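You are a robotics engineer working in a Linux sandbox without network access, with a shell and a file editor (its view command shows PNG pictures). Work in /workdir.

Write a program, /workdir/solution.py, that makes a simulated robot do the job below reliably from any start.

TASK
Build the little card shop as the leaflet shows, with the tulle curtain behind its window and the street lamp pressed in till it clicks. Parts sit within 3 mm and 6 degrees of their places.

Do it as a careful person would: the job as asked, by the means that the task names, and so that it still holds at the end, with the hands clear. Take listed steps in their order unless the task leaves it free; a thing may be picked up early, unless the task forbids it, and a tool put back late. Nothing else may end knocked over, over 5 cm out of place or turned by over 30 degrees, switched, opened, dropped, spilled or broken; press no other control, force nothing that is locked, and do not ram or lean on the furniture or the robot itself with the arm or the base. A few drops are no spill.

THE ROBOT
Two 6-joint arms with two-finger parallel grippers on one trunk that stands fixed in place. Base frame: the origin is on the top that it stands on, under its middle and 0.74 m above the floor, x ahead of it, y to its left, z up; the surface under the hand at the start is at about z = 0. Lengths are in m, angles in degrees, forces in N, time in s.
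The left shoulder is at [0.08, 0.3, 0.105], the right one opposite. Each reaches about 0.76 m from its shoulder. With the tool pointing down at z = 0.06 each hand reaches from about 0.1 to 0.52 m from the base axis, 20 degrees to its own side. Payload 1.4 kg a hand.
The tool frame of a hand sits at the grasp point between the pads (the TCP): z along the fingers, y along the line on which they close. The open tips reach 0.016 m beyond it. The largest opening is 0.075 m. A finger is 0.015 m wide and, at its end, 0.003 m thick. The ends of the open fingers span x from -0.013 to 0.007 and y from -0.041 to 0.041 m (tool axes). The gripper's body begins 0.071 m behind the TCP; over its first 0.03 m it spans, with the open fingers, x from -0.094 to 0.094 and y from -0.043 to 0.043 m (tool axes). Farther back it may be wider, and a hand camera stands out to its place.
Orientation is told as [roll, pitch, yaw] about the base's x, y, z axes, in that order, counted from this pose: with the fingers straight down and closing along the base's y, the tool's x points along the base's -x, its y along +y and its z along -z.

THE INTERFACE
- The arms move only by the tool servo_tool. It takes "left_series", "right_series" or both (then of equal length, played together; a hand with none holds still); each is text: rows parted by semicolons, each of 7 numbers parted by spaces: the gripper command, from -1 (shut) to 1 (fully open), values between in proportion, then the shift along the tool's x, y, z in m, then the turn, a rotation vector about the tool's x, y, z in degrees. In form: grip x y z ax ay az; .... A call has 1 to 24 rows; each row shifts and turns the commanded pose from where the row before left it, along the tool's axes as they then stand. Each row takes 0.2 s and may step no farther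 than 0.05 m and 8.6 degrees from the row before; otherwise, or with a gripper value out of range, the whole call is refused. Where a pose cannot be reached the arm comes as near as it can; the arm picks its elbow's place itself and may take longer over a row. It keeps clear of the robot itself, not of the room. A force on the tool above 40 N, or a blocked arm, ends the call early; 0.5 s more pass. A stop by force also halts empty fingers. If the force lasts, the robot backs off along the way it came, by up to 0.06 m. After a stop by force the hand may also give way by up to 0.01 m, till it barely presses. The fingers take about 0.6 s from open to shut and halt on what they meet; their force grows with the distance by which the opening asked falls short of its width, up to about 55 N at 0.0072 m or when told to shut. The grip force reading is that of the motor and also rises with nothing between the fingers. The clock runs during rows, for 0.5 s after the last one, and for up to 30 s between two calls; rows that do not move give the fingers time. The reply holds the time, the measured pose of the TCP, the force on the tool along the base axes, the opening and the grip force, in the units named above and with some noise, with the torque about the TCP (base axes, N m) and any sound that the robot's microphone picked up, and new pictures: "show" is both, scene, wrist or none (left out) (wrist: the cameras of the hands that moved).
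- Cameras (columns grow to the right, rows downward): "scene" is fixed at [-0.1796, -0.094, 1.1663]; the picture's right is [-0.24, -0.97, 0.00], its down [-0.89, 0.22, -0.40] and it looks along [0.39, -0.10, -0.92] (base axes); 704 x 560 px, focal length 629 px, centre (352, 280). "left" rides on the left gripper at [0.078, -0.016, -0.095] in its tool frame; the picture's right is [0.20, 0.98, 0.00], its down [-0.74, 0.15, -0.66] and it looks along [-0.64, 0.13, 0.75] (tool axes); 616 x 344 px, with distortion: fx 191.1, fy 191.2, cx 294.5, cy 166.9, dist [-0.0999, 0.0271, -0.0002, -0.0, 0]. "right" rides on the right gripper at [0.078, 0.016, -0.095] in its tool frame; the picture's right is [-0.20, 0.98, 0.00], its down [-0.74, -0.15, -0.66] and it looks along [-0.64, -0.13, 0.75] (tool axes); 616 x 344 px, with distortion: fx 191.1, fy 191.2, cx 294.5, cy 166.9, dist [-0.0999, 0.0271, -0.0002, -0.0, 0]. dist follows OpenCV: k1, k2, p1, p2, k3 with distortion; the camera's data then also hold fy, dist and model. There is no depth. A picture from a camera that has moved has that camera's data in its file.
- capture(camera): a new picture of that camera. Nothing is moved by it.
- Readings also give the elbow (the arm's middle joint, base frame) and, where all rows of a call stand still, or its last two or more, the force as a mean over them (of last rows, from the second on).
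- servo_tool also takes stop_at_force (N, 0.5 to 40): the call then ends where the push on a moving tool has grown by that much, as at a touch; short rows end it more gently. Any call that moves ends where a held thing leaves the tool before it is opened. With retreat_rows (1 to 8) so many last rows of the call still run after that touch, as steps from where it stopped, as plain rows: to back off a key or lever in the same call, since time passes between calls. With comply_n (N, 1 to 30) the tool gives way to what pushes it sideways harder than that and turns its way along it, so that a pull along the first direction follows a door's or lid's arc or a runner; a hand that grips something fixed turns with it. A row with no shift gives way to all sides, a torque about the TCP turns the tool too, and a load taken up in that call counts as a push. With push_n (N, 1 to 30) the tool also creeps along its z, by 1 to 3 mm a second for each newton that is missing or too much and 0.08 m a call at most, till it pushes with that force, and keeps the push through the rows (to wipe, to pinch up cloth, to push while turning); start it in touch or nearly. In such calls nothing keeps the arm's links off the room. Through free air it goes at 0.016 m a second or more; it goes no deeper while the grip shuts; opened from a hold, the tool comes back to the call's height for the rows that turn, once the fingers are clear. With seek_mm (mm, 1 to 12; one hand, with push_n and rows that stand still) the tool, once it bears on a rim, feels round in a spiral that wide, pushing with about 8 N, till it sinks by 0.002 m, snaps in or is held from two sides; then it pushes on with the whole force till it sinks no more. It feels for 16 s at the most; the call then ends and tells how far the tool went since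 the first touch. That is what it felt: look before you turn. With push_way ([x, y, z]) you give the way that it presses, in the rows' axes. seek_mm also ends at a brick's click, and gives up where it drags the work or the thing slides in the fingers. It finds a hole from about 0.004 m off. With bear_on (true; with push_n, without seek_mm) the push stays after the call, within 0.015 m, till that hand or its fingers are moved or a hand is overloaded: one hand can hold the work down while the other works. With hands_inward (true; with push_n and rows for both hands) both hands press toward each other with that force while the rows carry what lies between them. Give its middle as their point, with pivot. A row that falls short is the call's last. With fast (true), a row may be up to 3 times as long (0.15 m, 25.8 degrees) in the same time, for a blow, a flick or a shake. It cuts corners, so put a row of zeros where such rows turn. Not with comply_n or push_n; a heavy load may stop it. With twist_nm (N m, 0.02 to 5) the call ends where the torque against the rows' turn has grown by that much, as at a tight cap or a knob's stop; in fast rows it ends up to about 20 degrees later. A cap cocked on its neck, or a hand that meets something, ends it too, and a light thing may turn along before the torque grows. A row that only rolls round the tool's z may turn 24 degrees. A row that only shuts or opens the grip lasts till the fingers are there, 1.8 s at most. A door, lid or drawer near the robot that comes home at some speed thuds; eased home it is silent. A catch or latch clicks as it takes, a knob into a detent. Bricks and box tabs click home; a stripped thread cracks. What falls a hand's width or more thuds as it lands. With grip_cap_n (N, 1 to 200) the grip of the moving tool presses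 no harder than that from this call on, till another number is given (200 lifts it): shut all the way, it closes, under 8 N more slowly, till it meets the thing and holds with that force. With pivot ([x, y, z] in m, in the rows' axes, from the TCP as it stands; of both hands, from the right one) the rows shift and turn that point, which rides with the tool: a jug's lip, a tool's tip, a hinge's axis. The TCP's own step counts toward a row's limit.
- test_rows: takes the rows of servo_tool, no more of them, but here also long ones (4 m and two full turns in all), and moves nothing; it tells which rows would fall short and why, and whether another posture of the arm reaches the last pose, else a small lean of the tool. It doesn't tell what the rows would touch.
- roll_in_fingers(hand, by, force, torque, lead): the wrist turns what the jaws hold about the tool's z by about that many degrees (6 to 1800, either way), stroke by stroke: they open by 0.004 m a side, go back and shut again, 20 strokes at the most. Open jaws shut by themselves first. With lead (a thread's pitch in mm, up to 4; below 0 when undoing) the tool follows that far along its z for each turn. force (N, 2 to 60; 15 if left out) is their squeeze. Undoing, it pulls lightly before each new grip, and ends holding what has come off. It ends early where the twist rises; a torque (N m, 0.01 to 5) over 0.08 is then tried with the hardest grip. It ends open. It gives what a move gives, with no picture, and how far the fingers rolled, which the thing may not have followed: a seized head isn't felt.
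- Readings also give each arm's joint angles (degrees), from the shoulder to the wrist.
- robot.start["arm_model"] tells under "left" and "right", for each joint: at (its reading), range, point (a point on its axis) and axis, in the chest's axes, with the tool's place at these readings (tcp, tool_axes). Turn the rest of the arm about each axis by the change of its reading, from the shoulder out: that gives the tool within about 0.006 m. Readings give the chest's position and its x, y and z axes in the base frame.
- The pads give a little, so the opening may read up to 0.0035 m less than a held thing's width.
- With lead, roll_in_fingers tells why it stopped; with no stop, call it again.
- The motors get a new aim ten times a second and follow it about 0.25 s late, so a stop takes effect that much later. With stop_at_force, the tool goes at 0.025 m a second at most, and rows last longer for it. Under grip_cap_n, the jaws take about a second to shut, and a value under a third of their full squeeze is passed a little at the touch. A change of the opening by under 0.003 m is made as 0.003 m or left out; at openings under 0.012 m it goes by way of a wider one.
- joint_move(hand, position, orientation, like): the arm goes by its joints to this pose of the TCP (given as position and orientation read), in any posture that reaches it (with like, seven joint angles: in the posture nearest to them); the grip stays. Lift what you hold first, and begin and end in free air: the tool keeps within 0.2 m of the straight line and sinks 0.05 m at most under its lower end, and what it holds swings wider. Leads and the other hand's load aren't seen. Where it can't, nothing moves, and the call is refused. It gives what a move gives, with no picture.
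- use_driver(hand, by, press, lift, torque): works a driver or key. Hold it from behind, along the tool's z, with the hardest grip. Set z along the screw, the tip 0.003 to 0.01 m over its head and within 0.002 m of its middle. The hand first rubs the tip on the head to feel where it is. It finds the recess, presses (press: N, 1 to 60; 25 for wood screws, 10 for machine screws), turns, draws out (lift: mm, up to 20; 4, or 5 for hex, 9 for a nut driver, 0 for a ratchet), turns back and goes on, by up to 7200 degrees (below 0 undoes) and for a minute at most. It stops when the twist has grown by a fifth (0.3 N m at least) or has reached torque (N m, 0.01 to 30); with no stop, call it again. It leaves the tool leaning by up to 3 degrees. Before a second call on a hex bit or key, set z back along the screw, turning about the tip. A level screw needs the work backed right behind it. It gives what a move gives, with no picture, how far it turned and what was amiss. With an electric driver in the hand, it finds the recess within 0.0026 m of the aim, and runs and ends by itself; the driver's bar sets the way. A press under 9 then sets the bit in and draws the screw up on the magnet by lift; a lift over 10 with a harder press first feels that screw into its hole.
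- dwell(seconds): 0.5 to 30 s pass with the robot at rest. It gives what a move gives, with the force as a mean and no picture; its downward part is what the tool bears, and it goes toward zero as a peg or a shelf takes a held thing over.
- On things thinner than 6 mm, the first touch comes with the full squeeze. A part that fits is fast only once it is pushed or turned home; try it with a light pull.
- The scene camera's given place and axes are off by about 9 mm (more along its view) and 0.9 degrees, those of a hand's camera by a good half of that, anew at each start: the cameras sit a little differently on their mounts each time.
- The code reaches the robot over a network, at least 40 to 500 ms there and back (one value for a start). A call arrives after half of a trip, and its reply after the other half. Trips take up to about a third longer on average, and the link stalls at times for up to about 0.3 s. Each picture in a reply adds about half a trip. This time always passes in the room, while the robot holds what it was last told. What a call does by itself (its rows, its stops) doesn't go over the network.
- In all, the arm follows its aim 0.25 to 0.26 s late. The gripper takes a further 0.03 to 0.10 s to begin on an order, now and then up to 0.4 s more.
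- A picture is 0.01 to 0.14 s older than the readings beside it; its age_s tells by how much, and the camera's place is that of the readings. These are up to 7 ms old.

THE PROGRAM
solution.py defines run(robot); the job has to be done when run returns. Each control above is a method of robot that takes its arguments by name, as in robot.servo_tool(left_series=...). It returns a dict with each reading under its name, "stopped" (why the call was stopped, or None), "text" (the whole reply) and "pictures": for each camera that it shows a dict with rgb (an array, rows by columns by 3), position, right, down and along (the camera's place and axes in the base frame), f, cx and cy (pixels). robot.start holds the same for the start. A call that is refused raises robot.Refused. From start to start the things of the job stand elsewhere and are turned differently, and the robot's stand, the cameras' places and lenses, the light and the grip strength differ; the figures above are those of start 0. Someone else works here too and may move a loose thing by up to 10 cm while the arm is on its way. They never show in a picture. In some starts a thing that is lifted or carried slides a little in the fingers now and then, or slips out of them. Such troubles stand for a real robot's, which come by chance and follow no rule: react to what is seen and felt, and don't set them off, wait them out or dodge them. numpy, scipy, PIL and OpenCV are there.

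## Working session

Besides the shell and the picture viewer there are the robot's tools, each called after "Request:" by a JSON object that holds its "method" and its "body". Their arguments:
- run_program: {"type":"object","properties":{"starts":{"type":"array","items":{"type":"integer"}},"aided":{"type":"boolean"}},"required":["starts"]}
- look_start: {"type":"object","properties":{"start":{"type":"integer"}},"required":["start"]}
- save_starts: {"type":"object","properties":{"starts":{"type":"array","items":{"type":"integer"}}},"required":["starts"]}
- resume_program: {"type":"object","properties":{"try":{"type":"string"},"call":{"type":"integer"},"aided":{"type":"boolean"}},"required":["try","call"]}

Start 0 reads:
t: 0.0
left_position: [0.3962, 0.296, 0.1149]
left_orientation: [-0.3, 1.2, 0.2]
left_ft_force: [-0.4, -0.1, 0.3]
left_wrist_torque: [0.02, 0.0, 0.01]
left_finger_gap: 0.075
left_grip_force: 0.0
left_joint angles: [0.5, 25.3, 0.0, 76.0, 79.8, 89.7, 0.6]
left_elbow: [0.1929, 0.2991, 0.344]
right_position: [0.3982, -0.2958, 0.1202]
right_orientation: [0.4, 1.5, -0.1]
right_ft_force: [0.1, 0.0, -0.1]
right_wrist_torque: [0.02, -0.01, 0.02]
right_finger_gap: 0.075
right_grip_force: 0.1
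right_joint angles: [0.4, 26.2, 0.0, 73.6, 81.6, 89.6, 0.5]
right_elbow: [0.1971, -0.299, 0.3421]
chest position: [-0.0001, -0.0001, 0.1049]
chest axes: [[1.0, 0.0, 0.0], [0.0, 1.0, 0.0], [0.0, 0.0, 1.0]]
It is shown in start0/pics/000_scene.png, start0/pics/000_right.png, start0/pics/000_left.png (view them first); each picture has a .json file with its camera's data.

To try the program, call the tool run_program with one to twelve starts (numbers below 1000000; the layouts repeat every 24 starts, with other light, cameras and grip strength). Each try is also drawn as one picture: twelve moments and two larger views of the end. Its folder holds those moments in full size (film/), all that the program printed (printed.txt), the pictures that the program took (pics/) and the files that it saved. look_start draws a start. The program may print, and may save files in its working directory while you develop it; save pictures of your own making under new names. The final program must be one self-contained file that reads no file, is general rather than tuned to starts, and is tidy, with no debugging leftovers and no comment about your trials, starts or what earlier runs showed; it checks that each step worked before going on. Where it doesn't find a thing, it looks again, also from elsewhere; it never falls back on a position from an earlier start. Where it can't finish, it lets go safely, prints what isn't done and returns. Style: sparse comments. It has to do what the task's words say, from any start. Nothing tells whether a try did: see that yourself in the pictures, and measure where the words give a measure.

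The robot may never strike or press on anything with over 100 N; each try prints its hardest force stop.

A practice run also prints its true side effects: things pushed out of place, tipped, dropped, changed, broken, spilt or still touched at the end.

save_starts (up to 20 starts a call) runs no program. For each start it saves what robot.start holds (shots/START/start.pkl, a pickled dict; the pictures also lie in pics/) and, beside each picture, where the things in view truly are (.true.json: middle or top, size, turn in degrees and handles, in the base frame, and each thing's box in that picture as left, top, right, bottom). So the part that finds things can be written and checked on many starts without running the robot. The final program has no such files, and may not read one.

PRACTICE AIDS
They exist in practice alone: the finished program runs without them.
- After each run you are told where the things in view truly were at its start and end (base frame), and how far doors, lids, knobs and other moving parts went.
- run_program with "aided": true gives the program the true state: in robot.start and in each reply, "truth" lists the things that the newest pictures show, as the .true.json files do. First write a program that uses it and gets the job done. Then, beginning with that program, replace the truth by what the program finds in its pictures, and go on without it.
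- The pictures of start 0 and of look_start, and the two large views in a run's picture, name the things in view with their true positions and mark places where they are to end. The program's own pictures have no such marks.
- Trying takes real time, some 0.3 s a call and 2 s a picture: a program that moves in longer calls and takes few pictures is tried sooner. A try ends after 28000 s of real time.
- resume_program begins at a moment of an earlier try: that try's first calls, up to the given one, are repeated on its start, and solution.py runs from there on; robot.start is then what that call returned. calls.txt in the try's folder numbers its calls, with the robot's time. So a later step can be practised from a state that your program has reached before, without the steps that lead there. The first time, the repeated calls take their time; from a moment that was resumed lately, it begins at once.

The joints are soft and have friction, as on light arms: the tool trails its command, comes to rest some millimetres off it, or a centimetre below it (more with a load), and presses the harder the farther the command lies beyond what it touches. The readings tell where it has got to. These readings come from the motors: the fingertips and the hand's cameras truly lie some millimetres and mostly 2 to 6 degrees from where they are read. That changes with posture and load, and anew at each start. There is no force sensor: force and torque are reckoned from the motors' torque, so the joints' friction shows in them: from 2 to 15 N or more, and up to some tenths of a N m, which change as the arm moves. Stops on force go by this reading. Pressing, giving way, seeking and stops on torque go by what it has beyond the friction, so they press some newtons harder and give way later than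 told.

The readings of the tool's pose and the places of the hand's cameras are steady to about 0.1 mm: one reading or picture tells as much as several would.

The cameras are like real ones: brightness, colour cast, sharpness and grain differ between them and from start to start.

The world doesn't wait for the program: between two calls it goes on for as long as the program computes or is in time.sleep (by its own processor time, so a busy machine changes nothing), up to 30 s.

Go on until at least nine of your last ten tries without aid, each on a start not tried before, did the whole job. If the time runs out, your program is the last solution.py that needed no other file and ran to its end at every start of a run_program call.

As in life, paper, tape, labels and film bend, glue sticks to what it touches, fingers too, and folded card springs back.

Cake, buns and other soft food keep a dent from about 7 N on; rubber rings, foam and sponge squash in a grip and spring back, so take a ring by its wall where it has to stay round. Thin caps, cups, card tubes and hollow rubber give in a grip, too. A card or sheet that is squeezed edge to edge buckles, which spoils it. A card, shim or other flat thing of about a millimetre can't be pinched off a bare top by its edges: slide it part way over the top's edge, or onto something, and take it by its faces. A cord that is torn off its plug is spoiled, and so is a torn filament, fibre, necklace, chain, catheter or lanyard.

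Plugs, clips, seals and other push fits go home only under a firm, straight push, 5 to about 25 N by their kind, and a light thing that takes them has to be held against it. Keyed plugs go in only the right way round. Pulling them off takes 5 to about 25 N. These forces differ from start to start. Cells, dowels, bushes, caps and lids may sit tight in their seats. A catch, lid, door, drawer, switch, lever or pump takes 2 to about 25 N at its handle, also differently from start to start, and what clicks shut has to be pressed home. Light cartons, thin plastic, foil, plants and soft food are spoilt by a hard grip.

```bash
cd /workdir; ls -laR . | head -50; cat start0/pics/*.json; nproc; free -g; python3 -c "import numpy, scipy, cv2, PIL; print(numpy.__version__, scipy.__version__, cv2.__version__)"
```

```text
.:
total 16
drwxr-xr-x  4 agent agent 4096 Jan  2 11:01 .
drwxr-xr-x 22 root  root  4096 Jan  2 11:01 ..
drwxr-xr-x  2 agent agent 4096 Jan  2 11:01 pics
drwxr-xr-x  3 agent agent 4096 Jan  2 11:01 start0

./pics:
total 8
drwxr-xr-x 2 agent agent 4096 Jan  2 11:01 .
drwxr-xr-x 4 agent agent 4096 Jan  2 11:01 ..

./start0:
total 12
drwxr-xr-x 3 agent agent 4096 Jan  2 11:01 .
drwxr-xr-x 4 agent agent 4096 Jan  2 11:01 ..
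drwxr-xr-x 2 agent agent 4096 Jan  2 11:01 pics

./start0/pics:
total 1308
drwxr-xr-x 2 agent agent   4096 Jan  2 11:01 .
drwxr-xr-x 3 agent agent   4096 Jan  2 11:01 ..
-rw-r--r-- 1 agent agent    272 Jan  1  1970 000_left.json
-rw-r--r-- 1 agent agent 330329 Jan  1  1970 000_left.png
-rw-r--r-- 1 agent agent    276 Jan  1  1970 000_right.json
-rw-r--r-- 1 agent agent 315945 Jan  1  1970 000_right.png
-rw-r--r-- 1 agent agent    198 Jan  1  1970 000_scene.json
-rw-r--r-- 1 agent agent 665877 Jan  1  1970 000_scene.png
{"position": [0.3209, 0.2808, 0.211], "right": [-0.2065, 0.9785, -0.0009], "down": [0.7504, 0.159, 0.6417], "along": [0.628, 0.1318, -0.767], "f": 191.1, "cx": 294.5, "cy": 166.9, "fy": 191.2, "dist": [-0.0999, 0.0271, -0.0002, -0.0, 0], "model": "radial", "age_s": 0.036}{"position": [0.3241, -0.2799, 0.2159], "right": [0.2037, 0.9791, 0.0012], "down": [0.7542, -0.1577, 0.6374], "along": [0.6242, -0.1289, -0.7706], "f": 191.1, "cx": 294.5, "cy": 166.9, "fy": 191.2, "dist": [-0.0999, 0.0271, -0.0002, -0.0, 0], "model": "radial", "age_s": 0.05}{"position": [-0.1796, -0.094, 1.1663], "right": [-0.2417, -0.9703, 0.0], "down": [-0.8881, 0.2212, -0.403], "along": [0.391, -0.0974, -0.9152], "f": 629.2, "cx": 352.0, "cy": 280.0, "age_s": 0.078}2
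               total        used        free      shared  buff/cache   available
Mem:               3           0           3           0           0           3
Swap:              0           0           0
2.3.5 1.16.1 4.12.0
```

View /workdir/start0/pics/000_scene.png

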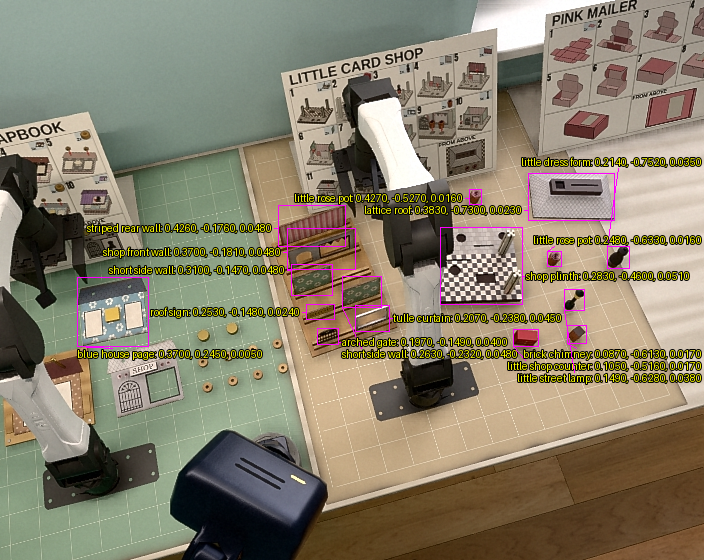

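View /workdir/start0/pics/000_right.png

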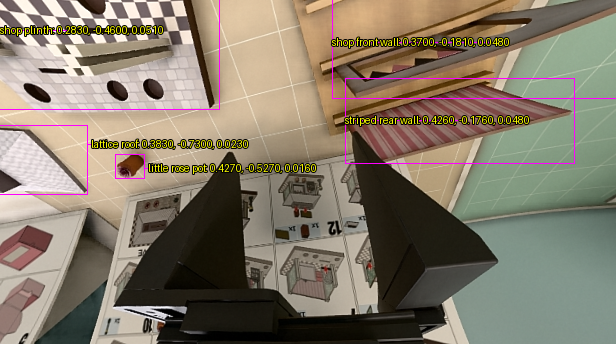

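View /workdir/start0/pics/000_left.png

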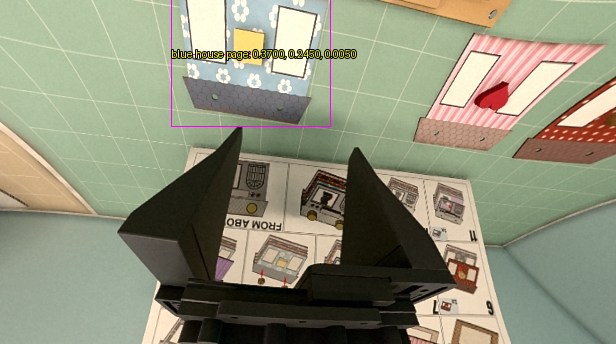

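Request:
{"method": "save_starts", "body": {"starts": [0,1,2,3,4,5,6,7,8,9,10,11,12,13,14,15,16,17,18,19]}}

```text
shots/0: start.pkl, pics/000_scene.true.json, pics/000_right.true.json, pics/000_left.true.json
shots/1: start.pkl, pics/000_scene.true.json, pics/000_right.true.json, pics/000_left.true.json
shots/2: start.pkl, pics/000_scene.true.json, pics/000_right.true.json, pics/000_left.true.json
shots/3: start.pkl, pics/000_scene.true.json, pics/000_right.true.json, pics/000_left.true.json
shots/4: start.pkl, pics/000_scene.true.json, pics/000_right.true.json, pics/000_left.true.json
shots/5: start.pkl, pics/000_scene.true.json, pics/000_right.true.json, pics/000_left.true.json
shots/6: start.pkl, pics/000_scene.true.json, pics/000_right.true.json, pics/000_left.true.json
shots/7: start.pkl, pics/000_scene.true.json, pics/000_right.true.json, pics/000_left.true.json
shots/8: start.pkl, pics/000_scene.true.json, pics/000_right.true.json, pics/000_left.true.json
shots/9: start.pkl, pics/000_scene.true.json, pics/000_right.true.json, pics/000_left.true.json
shots/10: start.pkl, pics/000_scene.true.json, pics/000_right.true.json, pics/000_left.true.json
shots/11: start.pkl, pics/000_scene.true.json, pics/000_right.true.json, pics/000_left.true.json
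shots/12: start.pkl, pics/000_scene.true.json, pics/000_right.true.json, pics/000_left.true.json
shots/13: start.pkl, pics/000_scene.true.json, pics/000_right.true.json, pics/000_left.true.json
shots/14: start.pkl, pics/000_scene.true.json, pics/000_right.true.json, pics/000_left.true.json
shots/15: start.pkl, pics/000_scene.true.json, pics/000_right.true.json, pics/000_left.true.json
shots/16: start.pkl, pics/000_scene.true.json, pics/000_right.true.json, pics/000_left.true.json
shots/17: start.pkl, pics/000_scene.true.json, pics/000_right.true.json, pics/000_left.true.json
shots/18: start.pkl, pics/000_scene.true.json, pics/000_right.true.json, pics/000_left.true.json
shots/19: start.pkl, pics/000_scene.true.json, pics/000_right.true.json, pics/000_left.true.json
```

Request:
{"method": "save_starts", "body": {"starts": [20,21,22,23,24,25,26,27]}}

```text
shots/20: start.pkl, pics/000_scene.true.json, pics/000_right.true.json, pics/000_left.true.json
shots/21: start.pkl, pics/000_scene.true.json, pics/000_right.true.json, pics/000_left.true.json
shots/22: start.pkl, pics/000_scene.true.json, pics/000_right.true.json, pics/000_left.true.json
shots/23: start.pkl, pics/000_scene.true.json, pics/000_right.true.json, pics/000_left.true.json
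shots/24: start.pkl, pics/000_scene.true.json, pics/000_right.true.json, pics/000_left.true.json
shots/25: start.pkl, pics/000_scene.true.json, pics/000_right.true.json, pics/000_left.true.json
shots/26: start.pkl, pics/000_scene.true.json, pics/000_right.true.json, pics/000_left.true.json
shots/27: start.pkl, pics/000_scene.true.json, pics/000_right.true.json, pics/000_left.true.json
```

```bash
cd /workdir; ls shots/0 shots/0/pics; cat shots/0/pics/000_scene.true.json; echo; python3 -c "
import pickle
d=pickle.load(open('shots/0/start.pkl','rb'))
for k,v in d.items():
    if k=='pictures':
        for c,p in v.items(): print(c,{a:(b if a!='rgb' else b.shape) for a,b in p.items()})
    else: print(k,':',v)
"
```

```text
shots/0:
pics
start.pkl

shots/0/pics:
000_left.json
000_left.png
000_left.true.json
000_right.json
000_right.png
000_right.true.json
000_scene.json
000_scene.png
000_scene.true.json
{"time_s": 0.0, "things": [{"name": "shop plinth", "centre": [0.283, -0.46, 0.051], "size": [0.2, 0.16, 0.101], "yaw": 77.0, "tilt": 0, "foot_top_z": [0.0, 0.101], "box": [440, 227, 522, 304]}, {"name": "striped rear wall", "centre": [0.426, -0.176, 0.048], "size": [0.137, 0.003, 0.084], "yaw": -84.0, "tilt": 2, "foot_top_z": [0.006, 0.09], "box": [278, 205, 345, 246]}, {"name": "short side wall", "centre": [0.263, -0.232, 0.048], "size": [0.077, 0.003, 0.084], "yaw": -84.0, "tilt": 2, "foot_top_z": [0.006, 0.09], "box": [342, 276, 381, 307]}, {"name": "short side wall", "centre": [0.31, -0.147, 0.048], "size": [0.077, 0.003, 0.084], "yaw": -84.0, "tilt": 2, "foot_top_z": [0.006, 0.09], "box": [291, 264, 332, 295]}, {"name": "shop front wall", "centre": [0.37, -0.181, 0.048], "size": [0.137, 0.003, 0.084], "yaw": -84.0, "tilt": 2, "foot_top_z": [0.006, 0.09], "box": [287,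 228, 355, 269]}, {"name": "tulle curtain", "centre": [0.207, -0.238, 0.045], "size": [0.066, 0.003, 0.078], "yaw": -84.0, "tilt": 2, "foot_top_z": [0.006, 0.084], "box": [355, 305, 389, 331]}, {"name": "arched gate", "centre": [0.197, -0.149, 0.04], "size": [0.04, 0.003, 0.068], "yaw": -84.0, "tilt": 0, "foot_top_z": [0.006, 0.074], "box": [317, 328, 338, 344]}, {"name": "little dress form", "centre": [0.214, -0.752, 0.035], "size": [0.026, 0.026, 0.07], "yaw": -139.0, "tilt": 0, "foot_top_z": [0.0, 0.07], "box": [607, 246, 629, 268]}, {"name": "little shop counter", "centre": [0.105, -0.516, 0.017], "size": [0.038, 0.02, 0.034], "yaw": 70.0, "tilt": 0, "foot_top_z": [0.0, 0.034], "box": [513, 329, 538, 346]}, {"name": "little rose pot", "centre": [0.427, -0.527, 0.016], "size": [0.023, 0.023, 0.032], "yaw": -77.0, "tilt": 0, "foot_top_z": [0.0, 0.032], "box": [469, 189, 481, 204]}, {"name": "little rose pot", "centre": [0.248, -0.633, 0.016], "size": [0.023, 0.023, 0.032], "yaw": -7.0, "tilt": 0, "foot_top_z": [0.0, 0.032], "box": [547, 251, 561, 266]}, {"name": "lattice roof", "centre": [0.383, -0.73, 0.023], "size": [0.17, 0.11, 0.046], "yaw": 74.0, "tilt": 0, "foot_top_z": [0.0, 0.046], "box": [528, 173, 614, 220]}, {"name": "roof sign", "centre": [0.253, -0.148, 0.024], "size": [0.056, 0.003, 0.036], "yaw": -84.0, "tilt": 0, "foot_top_z": [0.006, 0.042], "box": [306, 304, 334, 319]}, {"name": "brick chimney", "centre": [0.087, -0.613, 0.017], "size": [0.018, 0.018, 0.034], "yaw": 20.0, "tilt": 0, "foot_top_z": [0.0, 0.034], "box": [567, 325, 586, 343]}, {"name": "little street lamp", "centre": [0.149, -0.628, 0.038], "size": [0.018, 0.018, 0.076], "yaw": 76.0, "tilt": 0, "foot_top_z": [0.0, 0.076], "box": [564, 289, 584, 310]}, {"name": "blue house page", "centre":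 [0.37, 0.245, 0.005], "size": [0.138, 0.122, 0.011], "yaw": -92.0, "tilt": 0, "foot_top_z": [0.0, 0.011], "box": [77, 277, 148, 346]}]}
stopped : None
text : t: 0.0
left_position: [0.3962, 0.296, 0.1149]
left_orientation: [-0.3, 1.2, 0.2]
left_ft_force: [-0.4, -0.1, 0.3]
left_wrist_torque: [0.02, 0.0, 0.01]
left_finger_gap: 0.075
left_grip_force: 0.0
left_joint angles: [0.5, 25.3, 0.0, 76.0, 79.8, 89.7, 0.6]
left_elbow: [0.1929, 0.2991, 0.344]
right_position: [0.3982, -0.2958, 0.1202]
right_orientation: [0.4, 1.5, -0.1]
right_ft_force: [0.1, 0.0, -0.1]
right_wrist_torque: [0.02, -0.01, 0.02]
right_finger_gap: 0.075
right_grip_force: 0.1
right_joint angles: [0.4, 26.2, 0.0, 73.6, 81.6, 89.6, 0.5]
right_elbow: [0.1971, -0.299, 0.3421]
chest position: [-0.0001, -0.0001, 0.1049]
chest axes: [[1.0, 0.0, 0.0], [0.0, 1.0, 0.0], [0.0, 0.0, 1.0]]
t : 0.0
left_position : [0.3962, 0.296, 0.1149]
left_orientation : [-0.3, 1.2, 0.2]
left_ft_force : [-0.4, -0.1, 0.3]
left_wrist_torque : [0.02, 0.0, 0.01]
left_finger_gap : 0.075
left_grip_force : 0.0
left_joint angles : [0.5, 25.3, 0.0, 76.0, 79.8, 89.7, 0.6]
left_elbow : [0.1929, 0.2991, 0.344]
right_position : [0.3982, -0.2958, 0.1202]
right_orientation : [0.4, 1.5, -0.1]
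right_ft_force : [0.1, 0.0, -0.1]
right_wrist_torque : [0.02, -0.01, 0.02]
right_finger_gap : 0.075
right_grip_force : 0.1
right_joint angles : [0.4, 26.2, 0.0, 73.6, 81.6, 89.6, 0.5]
right_elbow : [0.1971, -0.299, 0.3421]
chest position : [-0.0001, -0.0001, 0.1049]
chest axes : [[1.0, 0.0, 0.0], [0.0, 1.0, 0.0], [0.0, 0.0, 1.0]]
scene {'position': array([-0.1796, -0.094 ,  1.1663]), 'right': array([-0.2417, -0.9703,  0.    ]), 'down': array([-0.8881,  0.2212, -0.403 ]), 'along': array([ 0.391 , -0.0974, -0.9152]), 'f': 629.2, 'cx': 352.0, 'cy': 280.0, 'age_s': 0.078, 'rgb': (560, 704, 3)}
right {'position': array([ 0.3241, -0.2799,  0.2159]), 'right': array([0.2037, 0.9791, 0.0012]), 'down': array([ 0.7542, -0.1577,  0.6374]), 'along': array([ 0.6242, -0.1289, -0.7706]), 'f': 191.1, 'cx': 294.5, 'cy': 166.9, 'fy': 191.2, 'dist': array([-0.0999,  0.0271, -0.0002, -0.    ,  0.    ]), 'model': 'radial', 'age_s': 0.05, 'rgb': (344, 616, 3)}
left {'position': array([0.3209, 0.2808, 0.211 ]), 'right': array([-2.065e-01,  9.785e-01, -9.000e-04]), 'down': array([0.7504, 0.159 , 0.6417]), 'along': array([ 0.628 ,  0.1318, -0.767 ]), 'f': 191.1, 'cx': 294.5, 'cy': 166.9, 'fy': 191.2, 'dist': array([-0.0999,  0.0271, -0.0002, -0.    ,  0.    ]), 'model': 'radial', 'age_s': 0.036, 'rgb': (344, 616, 3)}
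arm_model : {'left': {'at': [0.47, 25.33, 0.0, 76.03, 79.81, 89.72, 0.64], 'range': [[-148.0, 173.0], [-88.0, 118.0], [0.0, 0.0], [2.0, 175.0], [-88.0, 88.0], [2.0, 178.0], [-118.0, 118.0]], 'point': [[0.06, 0.3, -0.0409], [0.08, 0.2998, 0.0], [0.08, 0.2998, 0.0], [0.1929, 0.2989, 0.2387], [0.4449, 0.2968, 0.2492], [0.4829, 0.2965, 0.1745], [0.4427, 0.2967, 0.14]], 'axis': [[0.0, 0.0, -1.0], [0.0082, 1.0, 0.0], [0.0, 0.0, 0.0], [0.0082, 1.0, 0.0], [0.0082, 1.0, 0.0], [0.9998, -0.0082, -0.0203], [0.0203, 0.0048, 0.9998]], 'slides': [False, False, False, False, False, False, False], 'tcp': [0.3961, 0.2959, 0.0099], 'tool_axes': [[-0.9998, -0.003, 0.0204], [-0.0031, 1.0, -0.0047], [-0.0203, -0.0048, -0.9998]]}, 'right': {'at': [0.44, 26.25, 0.0, 73.57, 81.63, 89.63, 0.5], 'range': [[-148.0, 173.0], [-88.0, 118.0], [0.0, 0.0], [2.0, 175.0], [-88.0, 88.0], [2.0, 178.0], [-118.0, 118.0]], 'point': [[0.06, -0.3, -0.0409], [0.08, -0.2998, 0.0], [0.08, -0.2998, 0.0], [0.1968, -0.2989, 0.2368], [0.4484, -0.297, 0.2541], [0.486, -0.2967, 0.1792], [0.4456, -0.2968, 0.1449]], 'axis': [[0.0, 0.0, 1.0], [-0.0077, 1.0, 0.0], [0.0, 0.0, 0.0], [-0.0077, 1.0, 0.0], [-0.0077, 1.0, 0.0], [-0.9997, -0.0077, 0.0254], [-0.0254, 0.0063, -0.9997]], 'slides': [False, False, False, False, False, False, False], 'tcp': [0.3983, -0.2959, 0.015], 'tool_axes': [[-0.9997, 0.001, 0.0254], [0.0012, 1.0, 0.0063], [-0.0254, 0.0063, -0.9997]]}}
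```

```bash
cd /workdir; mkdir -p v; python3 -c "
import cv2,numpy as np
ims=[cv2.imread(f'shots/{i}/pics/000_scene.png') for i in range(24)]
for k in range(4):
    g=np.vstack([np.hstack(ims[k*6+r*3:k*6+r*3+3]) for r in range(2)])
    cv2.imwrite(f'v/scenes{k}.jpg',g,[1,90])
im=ims[0][10:400,250:680]
cv2.imwrite('v/s0.png',cv2.resize(im,None,fx=3.5,fy=3.5,interpolation=cv2.INTER_CUBIC))
"
```

```text
(no output)
```

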